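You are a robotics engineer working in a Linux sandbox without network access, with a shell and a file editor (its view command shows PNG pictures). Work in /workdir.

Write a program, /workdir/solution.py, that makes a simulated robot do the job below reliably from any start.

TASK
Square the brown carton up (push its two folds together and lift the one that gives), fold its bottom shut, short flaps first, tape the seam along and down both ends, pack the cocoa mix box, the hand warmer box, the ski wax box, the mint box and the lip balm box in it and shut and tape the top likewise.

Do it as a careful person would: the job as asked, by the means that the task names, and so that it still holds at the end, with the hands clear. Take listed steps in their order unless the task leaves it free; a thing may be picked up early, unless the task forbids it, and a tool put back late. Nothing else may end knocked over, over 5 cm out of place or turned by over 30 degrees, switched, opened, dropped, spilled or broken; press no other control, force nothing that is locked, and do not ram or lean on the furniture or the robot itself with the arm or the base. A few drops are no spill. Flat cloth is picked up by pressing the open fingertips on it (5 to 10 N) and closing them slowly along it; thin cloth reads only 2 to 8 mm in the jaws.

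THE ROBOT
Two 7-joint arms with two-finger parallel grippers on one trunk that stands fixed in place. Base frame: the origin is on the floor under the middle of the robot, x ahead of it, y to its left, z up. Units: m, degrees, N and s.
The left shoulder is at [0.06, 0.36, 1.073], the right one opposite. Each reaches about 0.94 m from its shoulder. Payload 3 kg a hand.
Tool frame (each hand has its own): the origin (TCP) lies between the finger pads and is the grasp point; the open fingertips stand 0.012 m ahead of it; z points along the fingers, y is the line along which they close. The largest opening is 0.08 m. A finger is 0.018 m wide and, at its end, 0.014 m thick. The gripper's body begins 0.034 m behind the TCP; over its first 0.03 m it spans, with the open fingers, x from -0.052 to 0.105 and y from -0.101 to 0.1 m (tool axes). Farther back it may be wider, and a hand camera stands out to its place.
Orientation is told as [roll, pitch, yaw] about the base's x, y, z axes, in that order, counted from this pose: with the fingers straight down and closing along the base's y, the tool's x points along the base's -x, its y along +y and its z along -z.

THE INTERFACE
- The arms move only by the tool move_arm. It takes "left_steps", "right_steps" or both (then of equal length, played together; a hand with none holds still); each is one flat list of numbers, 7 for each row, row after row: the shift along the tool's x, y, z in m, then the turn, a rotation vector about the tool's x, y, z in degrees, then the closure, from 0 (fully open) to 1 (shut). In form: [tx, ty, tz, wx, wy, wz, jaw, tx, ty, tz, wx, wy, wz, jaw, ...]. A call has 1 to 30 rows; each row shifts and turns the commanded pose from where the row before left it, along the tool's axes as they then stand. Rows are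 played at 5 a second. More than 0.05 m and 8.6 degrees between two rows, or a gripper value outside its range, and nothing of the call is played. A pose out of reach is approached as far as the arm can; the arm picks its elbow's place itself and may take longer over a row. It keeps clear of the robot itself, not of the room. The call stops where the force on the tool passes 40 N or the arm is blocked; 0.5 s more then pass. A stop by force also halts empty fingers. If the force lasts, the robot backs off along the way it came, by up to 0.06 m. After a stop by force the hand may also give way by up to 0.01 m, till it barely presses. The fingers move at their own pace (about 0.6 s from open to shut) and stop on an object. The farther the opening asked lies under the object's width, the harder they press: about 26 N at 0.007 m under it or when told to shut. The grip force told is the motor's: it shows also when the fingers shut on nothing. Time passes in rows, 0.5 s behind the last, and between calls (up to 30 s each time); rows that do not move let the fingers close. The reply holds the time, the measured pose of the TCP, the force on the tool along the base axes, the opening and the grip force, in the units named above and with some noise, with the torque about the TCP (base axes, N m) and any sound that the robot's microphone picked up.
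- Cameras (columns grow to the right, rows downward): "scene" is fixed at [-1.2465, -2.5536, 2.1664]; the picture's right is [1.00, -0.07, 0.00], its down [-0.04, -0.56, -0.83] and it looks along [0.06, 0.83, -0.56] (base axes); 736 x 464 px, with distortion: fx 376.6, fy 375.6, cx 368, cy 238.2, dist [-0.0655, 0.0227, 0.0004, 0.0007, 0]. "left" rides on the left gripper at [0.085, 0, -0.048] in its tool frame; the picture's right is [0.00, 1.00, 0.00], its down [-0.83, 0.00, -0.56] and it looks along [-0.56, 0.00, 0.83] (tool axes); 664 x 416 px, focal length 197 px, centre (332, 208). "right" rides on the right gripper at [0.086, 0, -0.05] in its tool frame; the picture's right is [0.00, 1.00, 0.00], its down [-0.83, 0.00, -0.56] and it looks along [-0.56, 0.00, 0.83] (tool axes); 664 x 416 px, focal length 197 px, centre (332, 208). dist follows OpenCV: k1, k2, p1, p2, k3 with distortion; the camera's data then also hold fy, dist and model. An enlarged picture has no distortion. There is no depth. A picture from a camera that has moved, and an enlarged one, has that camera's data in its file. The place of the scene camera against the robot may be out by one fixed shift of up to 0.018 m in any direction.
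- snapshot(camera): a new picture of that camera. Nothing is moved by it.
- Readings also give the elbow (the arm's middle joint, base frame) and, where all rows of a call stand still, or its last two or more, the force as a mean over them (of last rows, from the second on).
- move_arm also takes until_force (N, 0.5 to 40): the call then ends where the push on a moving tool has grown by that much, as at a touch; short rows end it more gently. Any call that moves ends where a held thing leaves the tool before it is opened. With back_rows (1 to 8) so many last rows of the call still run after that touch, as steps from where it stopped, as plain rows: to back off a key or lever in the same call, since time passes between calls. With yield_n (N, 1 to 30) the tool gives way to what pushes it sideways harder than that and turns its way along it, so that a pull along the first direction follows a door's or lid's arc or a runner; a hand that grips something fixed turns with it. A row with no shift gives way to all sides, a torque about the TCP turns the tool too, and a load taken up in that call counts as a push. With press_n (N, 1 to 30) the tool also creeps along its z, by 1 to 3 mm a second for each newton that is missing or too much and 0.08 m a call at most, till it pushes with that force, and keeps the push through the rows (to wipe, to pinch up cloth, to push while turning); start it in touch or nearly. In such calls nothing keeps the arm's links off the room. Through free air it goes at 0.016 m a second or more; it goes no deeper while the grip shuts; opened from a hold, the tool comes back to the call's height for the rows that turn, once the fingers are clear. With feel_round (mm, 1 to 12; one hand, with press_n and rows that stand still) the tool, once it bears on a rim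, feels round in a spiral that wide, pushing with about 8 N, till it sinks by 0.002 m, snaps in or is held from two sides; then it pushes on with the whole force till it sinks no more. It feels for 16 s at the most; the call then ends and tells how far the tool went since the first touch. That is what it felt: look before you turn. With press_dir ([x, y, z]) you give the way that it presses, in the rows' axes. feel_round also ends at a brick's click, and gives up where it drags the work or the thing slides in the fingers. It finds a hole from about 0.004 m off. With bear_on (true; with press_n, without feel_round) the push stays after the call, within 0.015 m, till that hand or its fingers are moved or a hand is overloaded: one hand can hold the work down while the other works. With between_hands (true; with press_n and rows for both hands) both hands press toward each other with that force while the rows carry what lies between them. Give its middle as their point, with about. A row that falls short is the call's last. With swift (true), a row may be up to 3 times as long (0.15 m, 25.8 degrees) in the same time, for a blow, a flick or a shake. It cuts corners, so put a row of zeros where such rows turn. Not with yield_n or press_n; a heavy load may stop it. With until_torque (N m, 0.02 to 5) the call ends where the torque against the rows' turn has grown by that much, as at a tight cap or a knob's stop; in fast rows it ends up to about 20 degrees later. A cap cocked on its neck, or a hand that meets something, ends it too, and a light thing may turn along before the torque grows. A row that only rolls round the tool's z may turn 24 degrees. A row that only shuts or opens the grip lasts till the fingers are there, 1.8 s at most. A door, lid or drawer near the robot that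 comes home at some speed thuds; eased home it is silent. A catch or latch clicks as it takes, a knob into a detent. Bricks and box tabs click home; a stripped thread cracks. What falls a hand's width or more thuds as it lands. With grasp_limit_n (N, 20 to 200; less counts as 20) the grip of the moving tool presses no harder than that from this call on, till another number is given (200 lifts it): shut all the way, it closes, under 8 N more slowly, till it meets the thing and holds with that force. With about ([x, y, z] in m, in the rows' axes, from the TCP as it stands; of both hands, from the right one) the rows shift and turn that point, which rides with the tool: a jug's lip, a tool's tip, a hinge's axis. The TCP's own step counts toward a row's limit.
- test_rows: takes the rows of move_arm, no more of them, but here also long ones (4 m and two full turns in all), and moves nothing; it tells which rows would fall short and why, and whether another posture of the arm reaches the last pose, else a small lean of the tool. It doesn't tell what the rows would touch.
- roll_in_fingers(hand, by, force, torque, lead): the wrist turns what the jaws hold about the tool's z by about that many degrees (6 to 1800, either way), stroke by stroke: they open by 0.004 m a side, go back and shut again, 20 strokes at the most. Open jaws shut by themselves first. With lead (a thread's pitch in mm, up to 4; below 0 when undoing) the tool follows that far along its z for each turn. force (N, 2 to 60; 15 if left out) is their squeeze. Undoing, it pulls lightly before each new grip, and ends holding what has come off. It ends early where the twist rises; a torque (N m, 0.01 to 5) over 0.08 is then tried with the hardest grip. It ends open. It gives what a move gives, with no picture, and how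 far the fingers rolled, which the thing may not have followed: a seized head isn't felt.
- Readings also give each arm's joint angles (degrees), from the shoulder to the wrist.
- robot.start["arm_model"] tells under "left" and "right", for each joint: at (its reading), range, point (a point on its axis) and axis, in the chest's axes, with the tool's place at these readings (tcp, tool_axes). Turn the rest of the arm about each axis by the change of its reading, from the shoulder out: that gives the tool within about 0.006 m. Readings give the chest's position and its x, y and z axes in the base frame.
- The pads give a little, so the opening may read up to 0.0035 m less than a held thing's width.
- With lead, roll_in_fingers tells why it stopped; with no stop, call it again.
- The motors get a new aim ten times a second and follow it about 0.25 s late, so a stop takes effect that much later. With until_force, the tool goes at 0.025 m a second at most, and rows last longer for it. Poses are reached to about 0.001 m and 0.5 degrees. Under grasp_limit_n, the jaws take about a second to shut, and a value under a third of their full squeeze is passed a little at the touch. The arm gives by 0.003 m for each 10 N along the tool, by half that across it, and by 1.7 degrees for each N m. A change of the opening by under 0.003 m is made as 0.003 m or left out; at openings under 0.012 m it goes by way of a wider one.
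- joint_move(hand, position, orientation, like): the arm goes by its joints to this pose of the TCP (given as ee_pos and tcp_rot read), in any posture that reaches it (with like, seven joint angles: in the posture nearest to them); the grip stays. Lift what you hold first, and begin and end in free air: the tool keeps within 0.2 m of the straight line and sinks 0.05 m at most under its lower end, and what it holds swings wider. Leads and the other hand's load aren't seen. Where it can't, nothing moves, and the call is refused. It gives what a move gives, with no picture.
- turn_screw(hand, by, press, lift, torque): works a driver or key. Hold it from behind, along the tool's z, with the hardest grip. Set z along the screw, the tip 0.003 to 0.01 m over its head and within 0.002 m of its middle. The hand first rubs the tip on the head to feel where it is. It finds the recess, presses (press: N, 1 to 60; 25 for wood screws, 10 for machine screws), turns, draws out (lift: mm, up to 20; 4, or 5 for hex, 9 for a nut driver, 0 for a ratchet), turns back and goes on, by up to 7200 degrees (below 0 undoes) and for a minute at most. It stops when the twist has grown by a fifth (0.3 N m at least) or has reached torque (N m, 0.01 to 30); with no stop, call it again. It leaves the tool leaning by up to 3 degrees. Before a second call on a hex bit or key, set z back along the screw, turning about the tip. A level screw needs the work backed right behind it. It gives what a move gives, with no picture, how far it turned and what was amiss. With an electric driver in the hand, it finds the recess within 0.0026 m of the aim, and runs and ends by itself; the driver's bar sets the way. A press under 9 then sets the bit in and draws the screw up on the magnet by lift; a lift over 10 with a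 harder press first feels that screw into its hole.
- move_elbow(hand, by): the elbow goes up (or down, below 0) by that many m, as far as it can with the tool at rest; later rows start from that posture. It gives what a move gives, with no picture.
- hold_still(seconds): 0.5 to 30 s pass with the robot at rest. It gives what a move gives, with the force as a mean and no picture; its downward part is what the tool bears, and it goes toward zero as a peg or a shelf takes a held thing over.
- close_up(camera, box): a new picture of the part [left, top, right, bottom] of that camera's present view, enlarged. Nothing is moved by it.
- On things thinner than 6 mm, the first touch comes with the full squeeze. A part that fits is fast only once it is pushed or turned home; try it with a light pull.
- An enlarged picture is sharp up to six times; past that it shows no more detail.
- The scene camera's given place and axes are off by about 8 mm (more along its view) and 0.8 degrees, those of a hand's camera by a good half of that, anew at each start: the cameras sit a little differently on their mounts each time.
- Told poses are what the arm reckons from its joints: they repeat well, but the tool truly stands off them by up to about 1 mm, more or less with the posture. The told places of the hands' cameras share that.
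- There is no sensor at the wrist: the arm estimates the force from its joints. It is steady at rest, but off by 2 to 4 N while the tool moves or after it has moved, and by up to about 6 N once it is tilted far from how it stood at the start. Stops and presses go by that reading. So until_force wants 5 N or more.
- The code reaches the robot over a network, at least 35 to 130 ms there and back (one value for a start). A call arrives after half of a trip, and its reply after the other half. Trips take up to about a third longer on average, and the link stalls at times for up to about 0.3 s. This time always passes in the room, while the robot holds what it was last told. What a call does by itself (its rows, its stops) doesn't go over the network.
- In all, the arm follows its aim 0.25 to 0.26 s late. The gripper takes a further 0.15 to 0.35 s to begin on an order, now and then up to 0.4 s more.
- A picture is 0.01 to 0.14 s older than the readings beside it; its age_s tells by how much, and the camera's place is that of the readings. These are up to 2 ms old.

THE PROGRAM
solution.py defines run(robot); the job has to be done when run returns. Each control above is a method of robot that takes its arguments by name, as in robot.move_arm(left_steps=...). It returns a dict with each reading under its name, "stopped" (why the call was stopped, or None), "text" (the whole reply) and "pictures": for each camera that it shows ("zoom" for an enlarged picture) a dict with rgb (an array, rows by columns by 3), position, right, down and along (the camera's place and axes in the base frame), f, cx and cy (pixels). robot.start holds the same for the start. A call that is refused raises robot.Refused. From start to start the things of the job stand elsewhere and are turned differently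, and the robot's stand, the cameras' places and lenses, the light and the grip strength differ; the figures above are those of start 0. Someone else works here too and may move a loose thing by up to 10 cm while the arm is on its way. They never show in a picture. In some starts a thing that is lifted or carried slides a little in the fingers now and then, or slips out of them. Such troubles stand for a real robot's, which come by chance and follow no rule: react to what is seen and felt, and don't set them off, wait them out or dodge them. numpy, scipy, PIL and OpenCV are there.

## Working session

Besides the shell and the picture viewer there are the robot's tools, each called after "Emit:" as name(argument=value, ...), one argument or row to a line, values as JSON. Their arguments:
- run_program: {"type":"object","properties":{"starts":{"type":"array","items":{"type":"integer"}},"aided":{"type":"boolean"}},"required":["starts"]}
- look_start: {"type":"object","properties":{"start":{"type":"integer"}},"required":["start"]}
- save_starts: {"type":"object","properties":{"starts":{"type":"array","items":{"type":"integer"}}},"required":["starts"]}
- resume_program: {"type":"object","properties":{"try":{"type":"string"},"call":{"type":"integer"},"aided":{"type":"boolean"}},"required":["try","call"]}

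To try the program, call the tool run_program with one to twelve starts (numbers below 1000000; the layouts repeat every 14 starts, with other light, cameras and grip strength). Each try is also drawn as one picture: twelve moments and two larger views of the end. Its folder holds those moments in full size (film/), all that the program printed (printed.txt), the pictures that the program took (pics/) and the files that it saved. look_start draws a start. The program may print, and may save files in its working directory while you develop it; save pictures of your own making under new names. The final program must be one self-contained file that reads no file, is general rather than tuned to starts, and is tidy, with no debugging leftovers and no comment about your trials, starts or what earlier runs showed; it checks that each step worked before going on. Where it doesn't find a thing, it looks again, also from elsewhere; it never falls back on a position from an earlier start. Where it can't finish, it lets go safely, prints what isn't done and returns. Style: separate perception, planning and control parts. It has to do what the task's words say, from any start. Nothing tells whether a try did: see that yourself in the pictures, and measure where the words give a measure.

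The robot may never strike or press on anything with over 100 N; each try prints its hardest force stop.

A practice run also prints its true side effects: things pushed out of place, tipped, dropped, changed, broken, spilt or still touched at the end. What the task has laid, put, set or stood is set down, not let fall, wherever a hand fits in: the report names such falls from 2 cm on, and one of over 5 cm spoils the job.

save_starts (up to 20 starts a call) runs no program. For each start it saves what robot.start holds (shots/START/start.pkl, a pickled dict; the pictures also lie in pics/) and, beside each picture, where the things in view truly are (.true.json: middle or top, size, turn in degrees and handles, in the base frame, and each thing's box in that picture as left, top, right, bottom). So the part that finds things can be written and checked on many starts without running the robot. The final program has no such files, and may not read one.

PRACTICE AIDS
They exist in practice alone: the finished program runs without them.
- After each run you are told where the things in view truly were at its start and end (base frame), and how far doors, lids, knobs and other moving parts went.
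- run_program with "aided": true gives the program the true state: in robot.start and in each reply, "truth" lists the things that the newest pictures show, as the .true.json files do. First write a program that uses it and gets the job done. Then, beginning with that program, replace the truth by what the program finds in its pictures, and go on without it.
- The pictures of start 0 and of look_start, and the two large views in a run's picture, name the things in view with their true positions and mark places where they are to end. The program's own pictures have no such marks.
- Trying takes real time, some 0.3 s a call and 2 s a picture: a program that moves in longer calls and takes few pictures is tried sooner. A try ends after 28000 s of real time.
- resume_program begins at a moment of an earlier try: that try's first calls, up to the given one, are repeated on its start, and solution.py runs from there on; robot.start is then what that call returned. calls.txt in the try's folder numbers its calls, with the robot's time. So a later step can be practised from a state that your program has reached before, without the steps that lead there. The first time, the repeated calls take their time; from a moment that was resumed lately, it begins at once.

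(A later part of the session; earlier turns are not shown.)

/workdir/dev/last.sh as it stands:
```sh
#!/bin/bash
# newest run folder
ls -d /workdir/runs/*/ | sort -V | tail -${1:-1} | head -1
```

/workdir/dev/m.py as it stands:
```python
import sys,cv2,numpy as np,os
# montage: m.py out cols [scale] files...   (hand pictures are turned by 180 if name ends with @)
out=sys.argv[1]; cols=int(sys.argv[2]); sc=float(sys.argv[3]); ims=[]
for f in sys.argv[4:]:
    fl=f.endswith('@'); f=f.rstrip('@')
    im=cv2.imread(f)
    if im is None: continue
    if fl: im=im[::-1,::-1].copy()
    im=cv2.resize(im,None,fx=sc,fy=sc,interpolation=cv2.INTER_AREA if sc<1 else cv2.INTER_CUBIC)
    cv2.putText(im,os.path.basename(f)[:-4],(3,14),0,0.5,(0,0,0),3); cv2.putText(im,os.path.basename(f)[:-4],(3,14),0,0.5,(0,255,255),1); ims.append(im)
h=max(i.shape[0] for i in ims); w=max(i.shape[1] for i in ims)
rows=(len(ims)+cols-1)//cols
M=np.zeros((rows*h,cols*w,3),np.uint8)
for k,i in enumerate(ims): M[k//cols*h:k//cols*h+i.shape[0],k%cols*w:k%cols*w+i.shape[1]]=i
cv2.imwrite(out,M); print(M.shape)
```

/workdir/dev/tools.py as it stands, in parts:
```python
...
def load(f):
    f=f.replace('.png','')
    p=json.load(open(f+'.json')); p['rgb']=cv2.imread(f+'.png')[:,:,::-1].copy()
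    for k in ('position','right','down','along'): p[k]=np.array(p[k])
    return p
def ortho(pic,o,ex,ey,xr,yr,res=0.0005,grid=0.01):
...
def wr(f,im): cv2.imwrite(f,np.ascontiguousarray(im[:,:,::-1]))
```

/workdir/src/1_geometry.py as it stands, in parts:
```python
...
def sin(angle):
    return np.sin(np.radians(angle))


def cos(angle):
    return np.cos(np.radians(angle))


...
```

```bash
cd /workdir; cat $(dev/last.sh)log.txt | cut -c1-230 | grep -v "approach_carton>approach\|see there: True"
```

```text
== stand the carton bottom up (call 63, t 0)
  64 t133.9 approach>travel l[722,34,934]F[-4,-1,-1]w60 r[729,-298,935]F[1,-1,-2]w60 l wall73 [724,-55,848]-89/73
  68 t136.1 turn_over l[723,1,904]F[-4,0,-1]w60 r[728,-264,904]F[1,-2,-1]w60 l wall73 [724,-55,848]-89/73
  69 t138.9 turn_over l[725,-36,906]F[-3,5,4]w60 r[728,-228,905]F[2,-8,1]w59 l wall82 [725,-63,852]-89/82
  70 t140.4 turn_over l[727,-42,907]F[-6,14,7]w60 r[728,-224,906]F[0,-18,2]w59 l wall89 [727,-57,853]-90/89
  71 t146.2 turn_over l[738,15,930]F[0,14,2]w60 r[692,-161,929]F[-1,-16,-2]w60 l wall91 [683,15,930]165/90
  72 t148.3 turn_over l[738,15,868]F[0,15,1]w60 r[692,-162,867]F[-2,-14,-2]w60 l wall91 [683,14,868]165/90
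  73 t150.5 turn_over l[742,35,868]F[-4,-2,1]w60 r[685,-183,868]F[2,-2,-1]w60 l wall90 [682,14,866]165/90
  74 t151.8 turn_over l[755,83,918]F[-4,-1,-1]w60 r[672,-231,918]F[3,-1,-1]w60 l wall90 [682,14,866]165/90
  75 t156.4 see_carton>travel l[612,119,1090]F[-1,0,0]w80 r[568,-219,1089]F[1,0,-1]w80 l wall90 [682,14,866]165/90
   see carton: standing[663,-61,740] yaw-14.8 skew0.5 [1,1,0,0,1,1,0,0] 
== spread the long bottom flaps (call 77, t 156.4)
  78 t159.1 approach>travel l[692,49,1037]F[-1,0,0]w80 r[634,-171,1039]F[2,-2,-1]w80 l wall90 [682,14,866]165/90
  82 t167.3 spread l[707,101,926]F[-1,2,8]w79 r[622,-221,926]F[-4,-4,6]w79 bB-96 fB-96 l wall90 [681,12,866]165/90
  83 t168.5 spread l[706,96,911]F[0,3,7]w79 r[623,-217,912]F[-2,-5,6]w79 bB-123 fB-120 l wall90 [681,12,866]165/90
  84 t179.0 spread>wait  bB-124 fB-121 l wall90 [681,12,866]165/90
  85 t180.8 spread l[704,93,1028]F[-1,0,0]w80 r[623,-215,1028]F[1,-1,-1]w80 bB-75 fB-72 l wall90 [680,11,866]165/90
  86 t182.5 see_carton>travel l[616,117,1088]F[-1,0,0]w80 r[571,-220,1090]F[1,0,0]w80 bB-75 fB-72 l wall90 [680,11,866]165/90
   see carton: standing[661,-64,740] yaw-14.6 skew0.0 [-71,-74,0,0,2,1,0,0] 
== fold the short bottom flaps (call 88, t 182.5)
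  89 t185.6 approach>travel l[525,-27,1048]F[-2,-1,0]w20 r[793,-98,1050]F[0,1,-2]w20 bB-75 fB-72 l wall90 [680,11,866]165/90
  93 t188.3 fold_short l[525,-28,979]F[-2,-1,1]w20 r[792,-98,979]F[1,-1,0]w20 bB-75 fB-72 l wall90 [680,11,866]165/90
  94 t193.4 fold_short l[583,-43,924]F[-1,0,6]w20 r[734,-82,922]F[-3,-1,5]w20 bB-74 fB-72 l wall90 lB101 rB101 [681,11,866]166/90
  95 t206.0 fold_short>wait  bB-74 fB-72 l wall90 lB104 rB102 [681,11,866]166/90
  96 t207.5 fold_short l[582,-42,1020]F[-2,1,-1]w20 r[735,-83,1018]F[1,0,-1]w20 bB-74 fB-72 l wall90 lB62 rB61 [680,11,866]166/90
  97 t209.9 see_carton>travel l[614,114,1091]F[-1,-1,1]w80 r[569,-222,1090]F[0,-1,0]w80 bB-74 fB-72 l wall90 lB62 rB61 [680,11,866]166/90
   see carton: standing[661,-63,740] yaw-14.5 skew-0.2 [-71,-74,61,61,2,0,0,0] 
== fold the long bottom flaps (call 99, t 209.9)
  100 t212.2 park>travel l[560,280,1079]F[0,-1,1]w80 bB-74 fB-72 l wall90 lB62 rB61 [680,11,866]166/90
  101 t215.6 approach>travel r[656,-83,999]F[0,-1,-1]w80 bB-74 fB-72 l wall90 lB62 rB61 [680,11,866]166/90
  104 t219.0 fold_long r[656,-81,926]F[1,0,3]w79 bB-74 fB-72 l wall90 lB92 rB93 [687,9,866]166/90
  105 t221.6 fold_long>travel l[713,140,972]F[-2,-1,0]w0 bB-74 fB-72 l wall90 lB93 rB94 [687,9,866]166/90
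  106 t228.1 fold_long l[688,43,979]F[-2,2,-1]w0 bB-74 bT-2 fB-17 l wall90 lB94 rB96 [688,10,873]166/92
  107 t232.1 fold_long l[672,-21,935]F[-3,3,13]w0 bB-74 bT3 fB90 l wall90 lB92 rB93 [687,8,866]166/90
  108 t235.2 fold_long r[618,-228,1023]F[0,0,-2]w80 bB-74 fB90 l wall90 lB90 rB90 [687,8,866]166/90
  109 t239.2 fold_long>travel r[609,-266,964]F[2,-2,0]w0 bB-74 fB90 l wall90 lB90 rB90 [687,8,866]166/90
  110 t245.7 fold_long r[633,-172,979]F[3,-3,-2]w0 bB-13 fB90 l wall90 lB90 rB90 [687,8,866]166/90
  111 t249.9 fold_long r[650,-105,935]F[-3,-4,10]w0 bB90 fB90 fT1 l wall90 lB90 rB90 [687,9,866]166/90
  112 t260.4 fold_long>wait  bB90 fB90 fT1 l wall90 lB90 rB90 [687,9,866]166/90
  113 t262.0 fold_long l[682,17,990]F[-2,0,-1]w0 r[640,-144,990]F[2,-3,0]w0 bB39 bT1 fB39 fT1 l wall90 lB86 rB86 [687,9,866]166/90
  114 t264.6 see_carton>travel l[613,116,1090]F[-1,0,0]w80 r[568,-222,1090]F[0,0,-2]w80 bB39 bT1 fB39 fT1 l wall90 lB86 rB86 [687,9,866]166/90
   see carton: standing[668,-66,740] yaw-14.1 skew-0.1 [39,39,86,86,2,1,0,0]  MOVED 0.007 0
== tape the bottom (call 116, t 264.6)
  117 t266.9 park>travel r[560,-401,1080]F[1,-1,-1]w80 bB39 fB39 fT1 l wall90 lB86 rB86 [687,9,866]166/90
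  118 t269.3 approach>travel l[595,-48,1034]F[-3,0,0]w80 bB39 bT1 fB39 l wall90 lB86 rB86 [687,9,866]166/90
  121 t274.9 tape l[595,-49,934]F[-3,0,14]w54 bB90 bT1 fB90 l wall90 lB90 rB90 [686,8,866]166/90
  122 t276.7 tape>travel r[576,-285,1090]F[0,-1,-2]w80 bB90 bT1 fB90 l wall90 lB90 rB90 [686,8,866]166/90
   see carton: standing[667,-66,740] yaw-14.2 skew0.1 [89,89,90,90,1,2,0,0] 
  125 t280.4 approach>travel r[676,-563,836]F[0,1,-2]w48 bB90 bT1 fB90 lB90 rB90 [686,8,866]166/90
   see gun: tape gun[857,-583,769] yaw4.0 tilt0 
  127 t281.2 take_gun>approach r[676,-562,836]F[0,1,-2]w48 bB90 bT1 fB90 lB90 rB90 [686,8,866]166/90
  128 t283.0 tape>take_gun r[676,-562,772]F[0,0,-2]w48 bB90 bT1 fB90 lB90 rB90 [686,8,866]166/90
  129 t287.8 tape>take_gun r[676,-562,757]F[-1,-1,-2]w48 bB86 bT1 fB86 lB89 rB89 [686,8,866]166/90 stopped in row 21 (right hand): the force on the tool changed by as much as was asked; the commanded pose now lies on the row's lin
  130 t288.9 take_gun>grip r[676,-561,757]F[-3,-1,4]w22 bB86 bT1 fB86 lB89 rB89 [686,8,866]166/90
  131 t290.3 tape>take_gun r[675,-561,816]F[1,0,-6]w22 bB86 bT2 fB86 lB89 rB89 [686,8,866]166/90
  132 t291.4 tape l[595,-50,933]F[-5,0,23]w55 bB90 bT2 fB90 lB90 rB90 [686,8,866]166/90
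  133 t297.2 tape>travel r[816,-349,1192]F[1,-1,-5]w22 bB90 bT2 fB90 lB90 rB90 [686,8,866]166/90
  134 t299.8 tape>guide r[877,-106,1172]F[1,-1,-6]w22 bB90 bT2 fB90 lB90 rB90 [686,8,866]166/90
   see held: tape gun[814,-103,999] yaw164.2 tilt90  moved[2,1,2] [0,0,0]
  136 t302.6 tape>guide r[877,-107,1043]F[2,-2,-5]w22 bB90 bT1 fB90 lB90 rB90 [686,8,866]166/90
  137 t305.1 tape>guide r[851,-100,1044]F[5,-2,-5]w22 bB90 bT1 fB90 lB90 rB90 [686,8,866]166/90
  138 t311.9 tape>guide r[771,-79,1119]F[3,-2,-6]w22 bB90 bT1 fB90 lB90 rB90 [686,8,866]166/90
  139 t316.6 tape>guide r[678,-56,1114]F[2,-2,0]w22 bB90 bT1 fB90 lB90 rB90 [686,8,866]166/90 heard: rip, rip
  140 t318.4 tape l[585,-45,972]F[-2,-1,0]w56 bB90 fB90 l wall90 lB90 rB90 [686,9,866]166/90
  141 t322.1 tape l[684,-2,949]F[-3,0,2]w0 bB90 fB90 l wall90 lB90 rB90 [686,8,866]166/90
  142 t323.7 tape l[684,-3,935]F[-4,0,18]w0 bB90 fB90 l wall90 lB90 rB90 [686,8,866]166/90
  143 t329.4 tape>guide r[487,-8,1092]F[2,-2,0]w22 bB90 fB90 l wall90 lB90 rB90 [686,8,866]166/90 heard: rip, rip, rip, rip
  144 t336.0 tape>guide r[417,9,994]F[-4,0,-6]w22 bB90 fB90 l wall90 lB90 rB90 [686,8,866]166/90 heard: rip, rip
  145 t336.7 tape>guide r[417,10,989]F[-3,-1,-6]w22 bB90 fB90 l wall90 lB90 rB90 [686,8,866]166/90
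  146 t340.3 tape>guide r[470,-4,1033]F[-2,-3,-6]w22 bB90 fB90 l wall90 lB90 rB90 [686,8,866]166/90 heard: snap
  147 t343.9 tape>guide r[429,6,1164]F[1,-2,-6]w22 bB90 fB90 l wall90 lB90 rB90 [686,8,866]166/90
  148 t346.2 tape>guide r[367,-236,1213]F[2,-2,-7]w22 bB90 fB90 l wall90 lB90 rB90 [686,8,866]166/90
  149 t348.2 tape l[692,26,1014]F[-2,0,-1]w0 bB90 fB90 l wall90 lB90 rB90 [687,9,866]166/90
  150 t353.5 put_gun_back>travel r[673,-565,806]F[0,0,-6]w22 bB90 fB90 l wall90 lB90 rB90 [687,9,866]166/90
   see held: tape gun[855,-586,815] yaw4.0 tilt1  moved[-1,-1,-4] [0,1,0]
  152 t355.2 tape>put_gun_back r[673,-564,772]F[0,-1,-4]w22 bB90 fB90 l wall90 lB90 rB90 [687,9,866]166/90
  153 t358.2 tape>put_gun_back r[673,-564,757]F[-1,0,-3]w22 bB90 fB90 l wall90 lB90 rB90 [687,9,866]166/90 stopped in row 12 (right hand): the force on the tool changed by as much as was asked; the commanded pose now lies on the r
  154 t359.3 put_gun_back>grip r[673,-563,757]F[0,0,-1]w48 bB90 fB90 l wall90 lB90 rB90 [687,9,866]166/90
  155 t361.1 tape>put_gun_back r[673,-563,837]F[0,0,-2]w48 bB90 fB90 l wall90 lB90 rB90 [687,9,866]166/90
   see gun: tape gun[855,-585,769] yaw4.0 tilt0 
  157 t364.9 see_carton>travel l[620,111,1089]F[-2,-1,1]w80 r[578,-225,1089]F[1,0,-1]w80 bB90 fB90 l wall90 lB90 rB90 [687,9,866]166/90
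   see carton: standing[668,-66,740] yaw-13.9 skew-0.2 [89,89,90,90,2,2,0,0] 
== tip the carton on its end (call 159, t 364.9)
  160 t368.9 approach>travel l[667,76,908]F[-3,0,0]w60 r[601,-192,908]F[3,-2,-2]w60 bB90 fB90 fT2 lB90 rB90 [687,9,866]166/90
  164 t371.2 turn_over l[659,44,878]F[-4,1,0]w60 r[609,-159,878]F[1,-1,-2]w60 bB90 fB90 fT2 lB90 rB90 [687,9,866]166/90
  165 t372.7 turn_over l[656,32,878]F[-2,1,-1]w60 r[612,-148,878]F[2,-2,-2]w60 bB90 fB90 fT2 lB90 rB90 [687,9,866]166/90
  166 t374.2 turn_over l[658,31,878]F[0,14,1]w60 r[614,-146,878]F[-4,-16,0]w60 bB90 fB90 fT1 lB90 rB90 [688,8,866]166/90
  167 t379.8 turn_over l[712,20,963]F[1,13,-1]w60 r[665,-156,964]F[-3,-16,-1]w60 bB90 fB90 fT1 lB90 rB90 [697,9,929]7/90
  168 t382.3 turn_over l[713,20,889]F[2,13,0]w60 r[665,-156,890]F[-3,-16,-1]w60 bB90 fB90 fT1 lB90 rB90 [698,9,855]-31/90
  169 t384.4 turn_over l[716,41,891]F[-3,-2,1]w60 r[658,-177,891]F[3,-2,-1]w60 bB90 fB90 fT1 lB90 rB90 [696,9,854]-105/90
  170 t385.8 turn_over l[729,89,940]F[-3,-1,0]w60 r[645,-226,941]F[3,-1,-2]w60 bB90 fB90 fT1 lB90 rB90 [696,9,854]-105/90
  171 t391.4 see_carton>travel l[627,114,1090]F[-1,0,1]w80 r[582,-223,1089]F[1,0,-1]w80 bB90 fB90 fT1 lB90 rB90 [696,9,854]-105/90
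   see carton: lying[676,-65,740] yaw-15.0 skew0.0 [90,89,91,91,1,1,1,0] 
== stand the carton upright (call 173, t 391.4)
  174 t395.0 approach>travel l[680,76,924]F[-4,0,0]w60 r[609,-189,924]F[0,-2,-1]w60 bB90 fT1 l wall90 lB90 [696,9,854]-105/90
  178 t397.2 turn_over l[671,43,894]F[-4,0,1]w60 r[617,-156,894]F[1,-2,-1]w60 bB90 fT1 l wall90 lB90 [696,9,854]-105/90
  179 t398.6 turn_over l[669,32,894]F[-3,0,-2]w60 r[621,-145,894]F[1,-2,-2]w60 bB90 fT1 l wall90 lB90 [696,9,854]-105/90
  180 t400.1 turn_over l[670,32,894]F[-1,16,1]w60 r[623,-145,894]F[-3,-18,1]w60 bB90 fT1 l wall90 lB90 [698,9,854]-105/90
  181 t405.9 turn_over l[725,19,963]F[0,14,0]w60 r[677,-159,962]F[-3,-16,-1]w60 bB90 fT1 l wall90 lB90 [682,15,929]-15/91
  182 t409.9 turn_over l[725,19,827]F[2,14,2]w60 r[678,-159,827]F[-4,-16,1]w60 bB90 fT1 l wall90 lB90 [682,14,793]-15/90
  183 t412.0 turn_over l[728,38,826]F[-4,-1,0]w60 r[670,-179,827]F[2,-1,-2]w60 bB90 fT1 l wall90 lB90 [680,14,792]-15/90
  184 t413.4 turn_over l[741,87,876]F[-3,0,0]w60 r[657,-227,877]F[2,-2,-2]w60 bB90 fT1 l wall90 lB90 [680,14,792]-15/90
  185 t417.9 see_carton>travel l[613,117,1090]F[-1,-1,1]w80 r[569,-220,1090]F[0,0,-1]w80 bB90 fT1 l wall90 lB90 [680,14,792]-15/90
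   see carton: standing[660,-60,740] yaw-14.7 skew0.1 [2,2,-1,1,90,90,91,91] 
== spread the long top flaps (call 187, t 417.9)
  188 t420.1 approach>travel l[689,48,964]F[-2,0,1]w80 r[632,-168,964]F[2,-2,-2]w80 bB90 fB90 fT1 l wall90 [680,14,792]-15/90
  192 t427.6 spread l[704,100,853]F[1,4,9]w79 r[619,-221,852]F[1,-3,5]w79 bB90 bT-97 fB90 fT-96 l wall90 [681,16,792]-15/90
  193 t428.7 spread l[703,96,838]F[-1,3,9]w79 r[620,-216,837]F[-1,-4,6]w79 bB90 bT-120 fB90 fT-121 lB90 rB90 [681,16,792]-15/90
  194 t439.3 spread>wait  bB90 bT-121 fB90 fT-123 lB90 rB90 [681,16,792]-15/90
  195 t441.0 spread l[701,95,954]F[0,0,0]w80 r[620,-214,953]F[1,-2,0]w80 bB90 bT-73 fB90 fT-74 l wall90 [681,16,792]-15/90
  196 t443.2 see_carton>travel l[613,117,1089]F[-2,0,0]w80 r[569,-220,1090]F[1,0,-2]w80 bB90 bT-73 fB90 fT-74 l wall90 lB90 [681,16,792]-15/90
   see carton: standing[661,-58,740] yaw-15.0 skew0.0 [-73,-73,0,0,91,91,91,91] 
== pack the cocoa mix box (call 198, t 443.2)
  199 t446.5 park>travel r[561,-400,1079]F[-1,1,-1]w80 bT-73 fB90 fT-74 l wall90 lB90 [681,16,792]-15/90
  200 t450.7 approach>travel l[798,198,842]F[-2,-1,1]w74 bT-73 fB90 fT-74 l wall90 lB90 rB90 [681,16,792]-15/90
   see box: cocoa mix box[803,161,758] yaw98.0 tilt0 
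  202 t451.5 pack>approach l[798,198,842]F[-2,-1,1]w74 bT-73 fB90 fT-74 l wall90 lB90 rB90 [681,16,792]-15/90
  203 t453.5 pack l[798,198,773]F[-3,0,1]w74 bB90 bT-73 fB90 fT-74 l wall90 lB90 rB90 [681,16,792]-15/90
  204 t455.8 pack>grip l[797,198,773]F[-2,-1,2]w51 bB90 bT-73 fB90 fT-74 l wall90 lB90 rB90 [681,16,792]-15/90
  205 t457.4 pack l[797,198,822]F[-2,0,-2]w51 bB90 bT-73 fB90 fT-74 l wall90 lB90 rB90 [681,16,792]-15/90
  206 t461.8 approach>travel l[710,-74,959]F[-1,-1,0]w51 bB90 bT-73 fB90 fT-74 rB90 [681,16,792]-15/90
   see held: cocoa mix box[685,-79,927] yaw12.2 tilt30  moved[0,1,0] [0,0,0]
  209 t462.7 pack>approach l[710,-76,959]F[-2,0,-1]w51 bB90 bT-73 fB90 fT-74 rB90 [681,16,792]-15/90
  210 t465.3 pack l[709,-76,848]F[-3,0,1]w51 bB90 bT-73 fB90 fT-74 lB90 rB90 [681,16,792]-15/90
  211 t467.4 pack l[710,-76,819]F[-2,0,0]w51 bB90 bT-73 fB90 fT-74 lB90 rB90 [681,16,792]-15/90
  212 t468.9 pack>grip l[710,-76,819]F[-1,1,2]w60 bB90 bT-73 fB90 fT-74 lB90 rB90 [681,16,792]-15/90
  213 t471.2 pack l[710,-75,948]F[-1,-1,0]w60 bB90 bT-73 fB90 fT-74 rB90 [681,16,792]-15/90
   see packed: cocoa mix box[696,-81,765] yaw12.0 tilt0  MOVED 0.006 0
== pack the hand warmer box (call 214, t 471.2)
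  215 t472.9 park>travel r[560,-400,1080]F[1,1,0]w80 bB90 bT-73 fB90 fT-74 rB90 [681,16,792]-15/90
  216 t476.8 approach>travel l[746,325,841]F[-2,-1,2]w74 bT-73 fB90 fT-74 l wall90 lB90 rB90 [681,16,792]-15/90
   see box: hand warmer box[748,326,758] yaw-60.0 tilt0 
  218 t477.6 pack>approach l[746,326,841]F[-2,-1,3]w74 bT-73 fB90 fT-74 l wall90 lB90 rB90 [681,16,792]-15/90
  219 t479.7 pack l[747,326,772]F[-2,0,1]w74 bT-73 fB90 fT-74 l wall90 lB90 rB90 [681,16,792]-15/90
  220 t482.2 pack>grip l[746,326,771]F[-2,0,1]w51 bT-73 fB90 fT-74 l wall90 lB90 rB90 [681,16,792]-15/90
  221 t483.7 pack l[746,326,821]F[-2,0,-1]w51 bT-73 fB90 fT-74 l wall90 lB90 rB90 [681,16,792]-15/90
  222 t488.2 approach>travel l[695,-84,954]F[-3,0,0]w51 bB90 bT-73 fT-74 l wall90 rB90 [681,16,792]-15/90
   see held: hand warmer box[696,-83,941] yaw11.4 tilt0  moved[0,-1,0] [0,0,0]
  225 t489.2 pack>approach l[696,-82,954]F[-2,0,-2]w51 bB90 bT-73 fT-74 l wall90 rB90 [681,16,792]-15/90
  226 t491.7 pack l[696,-82,844]F[-2,2,0]w51 bB90 bT-73 fB90 fT-74 lB90 rB90 [681,16,792]-15/90
  227 t493.9 pack l[696,-82,816]F[-2,0,4]w51 bB90 bT-77 fB90 fT-74 lB90 rB90 [681,16,792]-15/90
  228 t495.0 pack>grip l[697,-82,814]F[-2,2,5]w60 bB90 bT-80 fB90 fT-74 lB90 rB90 [681,16,792]-15/90
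  229 t497.4 pack l[696,-82,943]F[-2,0,2]w60 bB90 bT-73 fB90 fT-74 rB90 [681,16,792]-15/90
   see packed: hand warmer box[698,-81,801] yaw12.0 tilt0 
== pack the ski wax box (call 230, t 497.4)
  231 t500.1 park>travel r[560,-400,1080]F[0,-2,-1]w80 bB90 bT-73 fB90 fT-74 rB90 [681,16,792]-15/90
  232 t503.3 approach>travel l[690,202,834]F[-1,0,2]w67 bB90 fB90 fT-74 l wall90 lB90 rB90 [681,16,792]-15/90
   see box: ski wax box[673,176,754] yaw58.0 tilt0 
  234 t504.1 pack>approach l[689,203,833]F[-1,0,2]w67 bB90 fB90 fT-74 l wall90 lB90 rB90 [681,16,792]-15/90
  235 t506.1 pack l[689,202,763]F[-2,0,2]w67 bB90 fB90 fT-74 l wall90 lB90 rB90 [681,16,792]-15/90
  236 t508.3 pack>grip l[690,202,763]F[-2,0,2]w44 bB90 fB90 fT-74 l wall90 lB90 rB90 [681,16,792]-15/90
  237 t509.9 pack l[690,203,814]F[-1,-1,-1]w44 bB90 fB90 fT-74 l wall90 lB90 rB90 [681,16,792]-15/90
  238 t516.7 approach>travel l[634,17,986]F[-2,0,0]w44 bT-73 fB90 fT-74 l wall90 lB90 [681,16,792]-15/90
  239 t519.0 approach>travel l[618,-33,954]F[-2,1,-1]w44 bB90 bT-73 fB90 fT-74 l wall90 lB90 [681,16,792]-15/90
   see held: ski wax box[637,-30,928] yaw-168.1 tilt37  moved[0,0,0] [0,0,0]
  242 t520.0 pack>approach l[618,-33,954]F[-2,1,1]w44 bB90 bT-73 fB90 fT-74 l wall90 lB90 [681,16,792]-15/90
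  243 t522.5 pack l[618,-33,844]F[0,-1,2]w44 bB90 bT-73 fB90 fT-74 l wall90 lB90 rB90 [681,16,792]-15/90
  244 t524.7 pack l[618,-33,815]F[-2,0,3]w44 bB90 bT-73 fB90 fT-78 l wall90 lB90 rB90 [681,16,792]-15/90
  245 t525.8 pack>grip l[618,-33,814]F[-1,0,4]w54 bB90 bT-73 fB90 fT-79 l wall90 lB90 rB90 [681,16,792]-15/90
  246 t528.1 pack l[618,-33,944]F[-2,-1,0]w54 bB90 bT-73 fB90 fT-74 l wall90 lB90 [681,16,792]-15/90
   see packed: ski wax box[622,-31,761] yaw-167.0 tilt0 
== pack the mint box (call 247, t 528.1)
  248 t535.2 park>travel l[559,279,1078]F[-1,-2,0]w80 bT-73 fT-74 l wall90 [681,16,792]-15/90
  249 t541.0 approach>travel r[702,-379,830]F[0,-3,-1]w68 bB90 bT-73 fT-74 lB90 rB90 [681,16,792]-15/90
   see box: mint box[724,-386,752] yaw163.0 tilt0 
  251 t541.8 pack>approach r[702,-379,830]F[0,-3,-1]w68 bB90 bT-73 fT-74 lB90 rB90 [681,16,792]-15/90
  252 t543.8 pack r[702,-379,761]F[2,-2,-1]w68 bB90 bT-73 fT-74 lB90 rB90 [681,16,792]-15/90
  253 t546.2 pack>grip r[702,-379,761]F[0,-1,-3]w45 bB90 bT-73 fT-74 lB90 rB90 [681,16,792]-15/90
  254 t547.7 pack r[701,-379,811]F[0,-2,-2]w45 bB90 bT-73 fT-74 lB90 rB90 [681,16,792]-15/90
  255 t552.0 approach>travel r[615,-32,960]F[0,0,-2]w45 bB90 bT-73 fB90 fT-74 l wall90 lB90 [681,16,792]-15/90
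   see held: mint box[632,-29,941] yaw-167.6 tilt28  moved[-1,1,0] [0,0,0]
  258 t553.0 pack>approach r[614,-31,960]F[0,0,-1]w45 bB90 bT-73 fB90 fT-74 l wall90 lB90 [681,16,792]-15/90
  259 t555.5 pack r[614,-31,850]F[0,-1,-1]w45 bB90 bT-73 fB90 fT-74 l wall90 lB90 rB90 [681,16,792]-15/90
  260 t557.6 pack r[615,-31,821]F[2,1,2]w45 bB90 bT-73 fB90 fT-74 l wall90 lB90 rB90 [681,16,792]-15/90
  261 t558.8 pack>grip r[615,-32,820]F[-1,1,1]w54 bB90 bT-73 fB90 fT-77 l wall90 lB90 rB90 [681,16,792]-15/90
  262 t561.1 pack r[614,-31,950]F[-1,0,-2]w54 bB90 bT-73 fB90 fT-74 l wall90 lB90 [681,16,792]-15/90
   see packed: mint box[624,-28,787] yaw-169.0 tilt0 
== pack the lip balm box (call 263, t 561.1)
  264 t563.0 park>travel l[560,280,1079]F[-2,0,1]w80 bB90 bT-73 fB90 fT-74 l wall90 lB90 [681,16,792]-15/90
  265 t569.5 approach>travel r[855,-358,828]F[2,-1,-2]w62 bB90 bT-73 fT-74 rB90 [681,16,792]-15/90
   see box: lip balm box[855,-358,751] yaw42.0 tilt0 
  267 t570.3 pack>approach r[855,-358,828]F[2,-1,-2]w62 bB90 bT-73 fT-74 rB90 [681,16,792]-15/90
  268 t572.3 pack r[855,-357,759]F[1,-1,-2]w62 bB90 bT-73 fT-74 rB90 [681,16,792]-15/90
  269 t574.5 pack>grip r[855,-357,758]F[0,0,-2]w39 bB90 bT-73 fT-74 rB90 [681,16,792]-15/90
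  270 t576.1 pack r[855,-358,808]F[1,-1,-2]w39 bB90 bT-73 fT-74 rB90 [681,16,792]-15/90
  271 t582.4 approach>travel r[622,-28,958]F[0,0,0]w39 bB90 bT-73 fB90 fT-74 l wall90 lB90 [681,16,792]-15/90
   see held: lip balm box[622,-29,951] yaw-168.2 tilt5  moved[1,1,0] [0,0,0]
  274 t583.4 pack>approach r[622,-27,959]F[0,0,-1]w39 bB90 bT-73 fB90 fT-74 l wall90 lB90 [681,16,792]-15/90
  275 t586.0 pack r[623,-27,849]F[0,0,-1]w39 bB90 bT-73 fB90 fT-74 l wall90 lB90 rB90 [681,16,792]-15/90
  276 t588.2 pack r[622,-26,821]F[0,-1,4]w39 bB90 bT-73 fB90 fT-75 l wall90 lB90 rB90 [681,16,792]-15/90
  277 t589.7 pack>grip r[622,-26,821]F[0,-1,1]w48 bB90 bT-73 fB90 fT-75 l wall90 lB90 rB90 [681,16,792]-15/90
  278 t592.2 pack r[622,-26,949]F[0,1,-1]w48 bB90 bT-73 fB90 fT-74 l wall90 lB90 [681,16,792]-15/90
   see packed: lip balm box[623,-27,810] yaw-168.0 tilt0 
== fold the short top flaps (call 279, t 592.2)
  280 t598.9 approach>travel l[528,-12,978]F[-3,0,0]w20 r[786,-92,976]F[-1,0,-1]w20 bT-73 fT-74 l wall90 lB90 rB90 [681,16,792]-15/90
  281 t599.9 approach>travel l[526,-22,974]F[-4,0,0]w20 r[791,-94,976]F[0,-1,0]w20 bT-73 fT-74 l wall90 lB90 rB90 [681,16,792]-15/90
  285 t602.7 fold_short l[526,-22,903]F[-3,0,1]w20 r[792,-95,907]F[0,0,-1]w20 bT-73 fT-74 l wall90 lB90 rB90 [681,16,792]-15/90
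  286 t607.9 fold_short l[585,-37,849]F[0,0,7]w19 r[734,-77,848]F[-5,1,5]w19 bB90 bT-73 l wall90 lB90 lT102 rB90 rT102 [681,16,792]-15/90
  287 t620.4 fold_short>wait  bB90 fB90 l wall90 lB90 lT102 rB90 rT103 [681,16,792]-15/90
  288 t622.0 fold_short l[583,-37,946]F[-2,0,0]w20 r[734,-79,944]F[1,0,-1]w20 bT-72 fT-74 l wall90 lB90 lT61 rB90 rT61 [681,16,792]-15/90
  289 t624.5 see_carton>travel l[614,119,1090]F[-1,-1,0]w79 r[569,-217,1091]F[0,0,0]w80 bB90 bT-72 fB90 fT-74 l wall90 lB90 lT61 rT61 [681,16,792]-15/90
   see carton: standing[661,-58,740] yaw-14.9 skew-0.0 [-72,-73,60,60,91,91,91,90] 
== fold the long top flaps (call 291, t 624.5)
  292 t626.7 park>travel l[561,281,1080]F[0,-2,2]w79 bB90 bT-72 fT-74 l wall90 lB90 lT61 rT61 [681,16,792]-15/90
  293 t630.0 approach>travel r[657,-76,925]F[1,0,0]w80 bB90 bT-72 fB90 fT-74 l wall90 lT61 rT61 [681,16,792]-15/90
  296 t633.5 fold_long r[657,-76,852]F[0,-3,3]w79 bB90 bT-72 fB90 l wall90 lT92 rB90 rT92 [681,16,792]-15/90
  297 t636.1 fold_long>travel l[715,144,895]F[-3,0,1]w11 bB90 bT-72 fB90 fT-74 l wall90 lT92 rT92 [681,16,792]-15/90
  298 t642.6 fold_long l[690,49,905]F[-2,2,-2]w0 bB90 bT-72 fB90 fT-13 l wall90 lT92 rT92 [681,16,792]-15/90
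  299 t646.6 fold_long l[673,-15,861]F[-5,4,13]w0 bB90 bT-72 fB90 fT90 l wall90 lT92 rT92 [681,16,792]-15/90
  300 t650.5 fold_long r[617,-222,950]F[0,0,-1]w80 bT-72 fB90 fT90 l wall90 lB90 lT90 rT90 [681,16,792]-15/90
  301 t654.5 fold_long>travel r[608,-260,896]F[2,-3,0]w0 bT-72 fB90 fT90 l wall90 lB90 lT90 rT90 [681,16,792]-15/90
  302 t661.1 fold_long r[633,-166,906]F[3,-3,-2]w0 bT-13 fB90 fT90 l wall90 lT90 rB90 rT90 [681,16,792]-15/90
  303 t665.0 fold_long r[650,-100,862]F[1,-3,10]w0 bB90 bT90 fB90 fT90 l wall90 lT90 rT90 [681,16,792]-15/90
  304 t675.6 fold_long>wait  bB90 bT90 fB90 fT90 l wall90 lT90 rT90 [681,16,792]-15/90
  305 t677.3 fold_long l[682,23,916]F[-4,0,0]w0 r[640,-139,917]F[1,-3,-2]w0 bB90 bT40 fB90 fT39 l wall90 lT86 rT86 [681,16,792]-15/90
  306 t679.9 see_carton>travel l[614,120,1090]F[-3,-1,1]w80 r[570,-218,1090]F[0,0,0]w80 bB90 bT40 fB90 fT39 l wall90 lB90 lT86 rT86 [681,16,792]-15/90
   see carton: standing[661,-58,740] yaw-15.1 skew0.1 [38,39,86,86,91,91,91,90] 
== tape the top (call 308, t 679.9)
  309 t682.3 park>travel r[560,-400,1079]F[0,0,0]w80 bB90 bT40 fT39 l wall90 lB90 lT86 rT86 [681,16,792]-15/90
  310 t684.6 approach>travel l[589,-39,959]F[-3,0,1]w80 bB90 bT40 fT39 l wall90 lB90 lT86 rT86 [681,16,792]-15/90
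  313 t690.2 tape l[589,-38,859]F[-5,2,19]w56 bB90 bT90 fT90 l wall90 lB90 lT90 rB90 rT90 [681,16,792]-15/90
  314 t692.0 tape>travel r[569,-278,1090]F[1,-2,0]w80 bB90 bT90 fT90 l wall90 lB90 lT90 rB90 rT90 [681,16,792]-15/90
   see carton: standing[661,-58,740] yaw-15.1 skew0.1 [89,89,90,90,91,91,91,90] 
  317 t695.6 approach>travel r[674,-565,835]F[1,-1,-1]w48 bB90 bT90 fT90 l wall90 lB90 lT90 rT90 [681,16,792]-15/90
   see gun: tape gun[855,-585,769] yaw4.0 tilt0 
  319 t696.5 take_gun>approach r[674,-564,836]F[1,-1,-1]w48 bB90 bT90 fT90 l wall90 lB90 lT90 [681,16,792]-15/90
  320 t698.3 tape>take_gun r[674,-565,772]F[0,0,0]w48 bB90 bT90 fT90 l wall90 lB90 lT90 [681,16,792]-15/90
  321 t703.3 tape>take_gun r[674,-564,756]F[-1,-1,1]w48 bB90 bT87 fT87 l wall90 lB90 lT90 [681,16,792]-15/90 stopped in row 22 (right hand): the force on the tool changed by as much as was asked; the commanded pose now lies on the
  322 t704.9 take_gun>grip r[674,-564,756]F[-1,-2,3]w22 bB90 bT87 fT87 l wall90 lB90 lT90 [681,16,792]-15/90
  323 t706.3 tape>take_gun r[674,-564,815]F[1,0,-5]w22 bB90 bT87 fT87 l wall90 lB90 lT90 [681,16,792]-15/90
  324 t707.4 tape l[590,-39,859]F[-5,1,26]w56 bB90 bT90 fT90 l wall90 lB90 lT90 [681,16,792]-15/90
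  325 t712.6 tape>travel r[803,-344,1121]F[3,-2,-6]w22 bB90 bT90 fT90 l wall90 lB90 lT90 [681,16,792]-15/90
  326 t715.0 tape>guide r[869,-102,1102]F[2,-3,-5]w22 bB90 bT90 fT90 l wall90 lB90 lT90 [681,16,792]-15/90
   see held: tape gun[805,-98,927] yaw163.0 tilt90  moved[4,1,0] [0,0,0]
  328 t717.9 tape>guide r[869,-101,975]F[0,-2,-5]w22 bB90 bT90 fT90 l wall90 lB90 lT90 [681,16,792]-15/90
  329 t720.5 tape>guide r[843,-94,976]F[5,-3,-6]w22 bB90 bT90 fT90 l wall90 lB90 lT90 [681,16,792]-15/90 heard: rip
  330 t727.1 tape>guide r[763,-72,1050]F[2,-2,-6]w22 bB90 bT90 fT90 l wall90 lB90 lT90 [681,16,792]-15/90
  331 t731.9 tape>guide r[671,-48,1044]F[2,-2,-4]w22 bB90 bT90 fT90 l wall90 lB90 lT90 [681,16,792]-15/90 heard: snap
  332 t733.6 tape l[579,-36,899]F[-4,0,-2]w56 bB90 bT88 fT88 l wall90 lB90 lT90 [681,16,792]-15/90 heard: rip
  333 t737.4 tape l[679,4,875]F[-3,1,0]w0 bB90 bT88 fT88 l wall90 lB90 lT90 [681,16,792]-15/90
  334 t738.9 tape l[679,4,862]F[-6,-1,17]w0 bB90 bT88 fT88 l wall90 lB90 lT90 [681,16,792]-15/90
  335 t744.7 tape>guide r[480,4,1022]F[2,-3,-2]w22 bB90 bT89 fT89 l wall90 lB90 lT90 [681,16,792]-15/90 heard: rip, rip, rip, rip
  336 t751.2 tape>guide r[410,24,924]F[-2,-1,-6]w22 bB90 bT89 fT89 l wall90 lB90 lT90 [681,16,792]-15/90 heard: rip, rip
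  337 t752.0 tape>guide r[411,23,920]F[-3,-2,-5]w22 bB90 bT89 fT89 l wall90 lB90 lT90 [681,16,792]-15/90
  338 t755.5 tape>guide r[464,9,964]F[-2,-1,-6]w22 bB90 bT89 fT89 l wall90 lB90 lT90 [681,16,792]-15/90 heard: snap, rip, snap, rip, snap
  339 t759.0 tape>guide r[421,20,1094]F[1,-2,-6]w22 bB90 bT89 fT89 l wall90 lB90 lT90 [681,16,792]-15/90
  340 t763.5 tape>guide r[356,-222,1143]F[0,-1,-5]w22 bB90 bT89 fT89 l wall90 lB90 lT90 [681,16,792]-15/90
  341 t765.4 tape l[686,33,941]F[-2,0,0]w0 bB90 bT89 fT89 l wall90 lB90 lT90 [681,17,792]-15/90
  342 t767.0 put_gun_back>travel r[421,-290,1074]F[2,-3,-4]w22 bB90 bT89 fT89 l wall90 lB90 lT90 [681,17,792]-15/90 right hand out of reach, approached as far as the arm can: row 5 (row 5: joint 5, 6 at its end (1 is at the should
TROUBLE tape the top the right arm cannot reach a pose
END call 342 t 767.0 real 892 cpu 12
```

```bash
cd /workdir; R=runs/046_start5; python3 dev/m.py v/a.png 2 1 $R/s158.png@ $R/s159.png@ $R/s172.png@ $R/s173.png@ $R/s186.png@ $R/s135.png; ls $R/film
```

```text
(1248, 1328, 3)
00_85s.png
01_114s.png
02_148s.png
03_179s.png
04_219s.png
05_260s.png
06_329s.png
07_391s.png
08_463s.png
09_546s.png
10_677s.png
11_767s.png
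```

View /workdir/v/a.png

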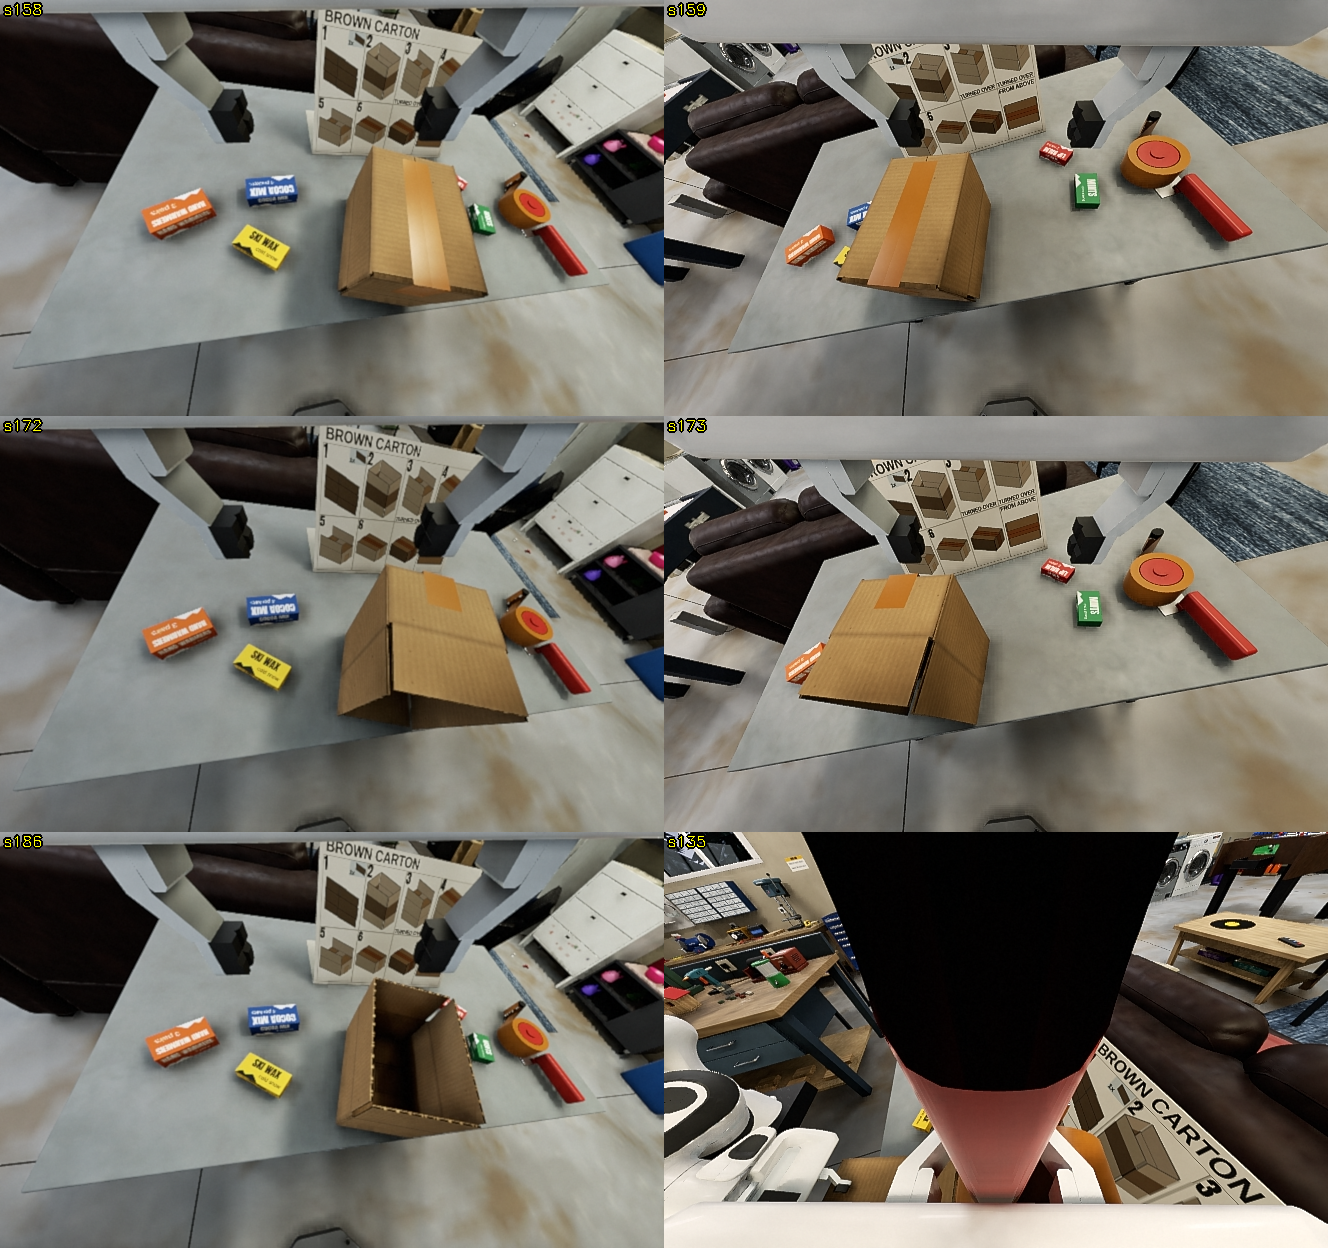

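```bash
cd /workdir; cat > dev/dv.py <<'E'
import sys,glob,pickle,cv2,numpy as np
sys.path.insert(0,'/workdir')
np.set_printoptions(suppress=True,precision=4,linewidth=200)
def rundir(n): return glob.glob(f'/workdir/runs/{int(n):03d}_*/')[0]
_c={}
def dev(n):
    if n not in _c: _c[n]=pickle.load(open(rundir(n)+'dev.pkl','rb'))
    return _c[n]
def shot(n,call):
    s=next(s for s in dev(n)['shots'] if s['call']==call); p=dict(s['pic']); p['rgb']=cv2.imread(rundir(n)+f's{call:03d}.png')[:,:,::-1].copy()
    for k in ('position','right','down','along'): p[k]=np.array(p[k])
    return p,s
E
cat > /tmp/g.py <<'E'
import sys; sys.path.insert(0,'/workdir/dev')
from dv import *
from tools import ortho,wr
a=np.radians(4); ex=np.array([np.cos(a),np.sin(a),0]); ey=np.array([-ex[1],ex[0],0])
ims=[]
for run,c in ((46,126),(44,12),(44,9)):
    p,s=shot(run,c); ims.append(ortho(p,[0.857,-0.583,0.769],ex,ey,(-0.32,0.06),(-0.06,0.13),res=0.0004))
wr('/workdir/v/a.png',np.vstack(ims))
E
python3 /tmp/g.py; ls runs/0[23]*/pics/*zoom*.png | head -80 | tr '\n' ' '
```

```text
runs/033_start5/pics/194_zoom.png runs/038_start5/pics/341_zoom.png runs/038_start5/pics/358_zoom.png runs/038_start5/pics/378_zoom.png runs/038_start5/pics/399_zoom.png runs/039_start5/pics/002_zoom.png runs/039_start5/pics/005_zoom.png 
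```

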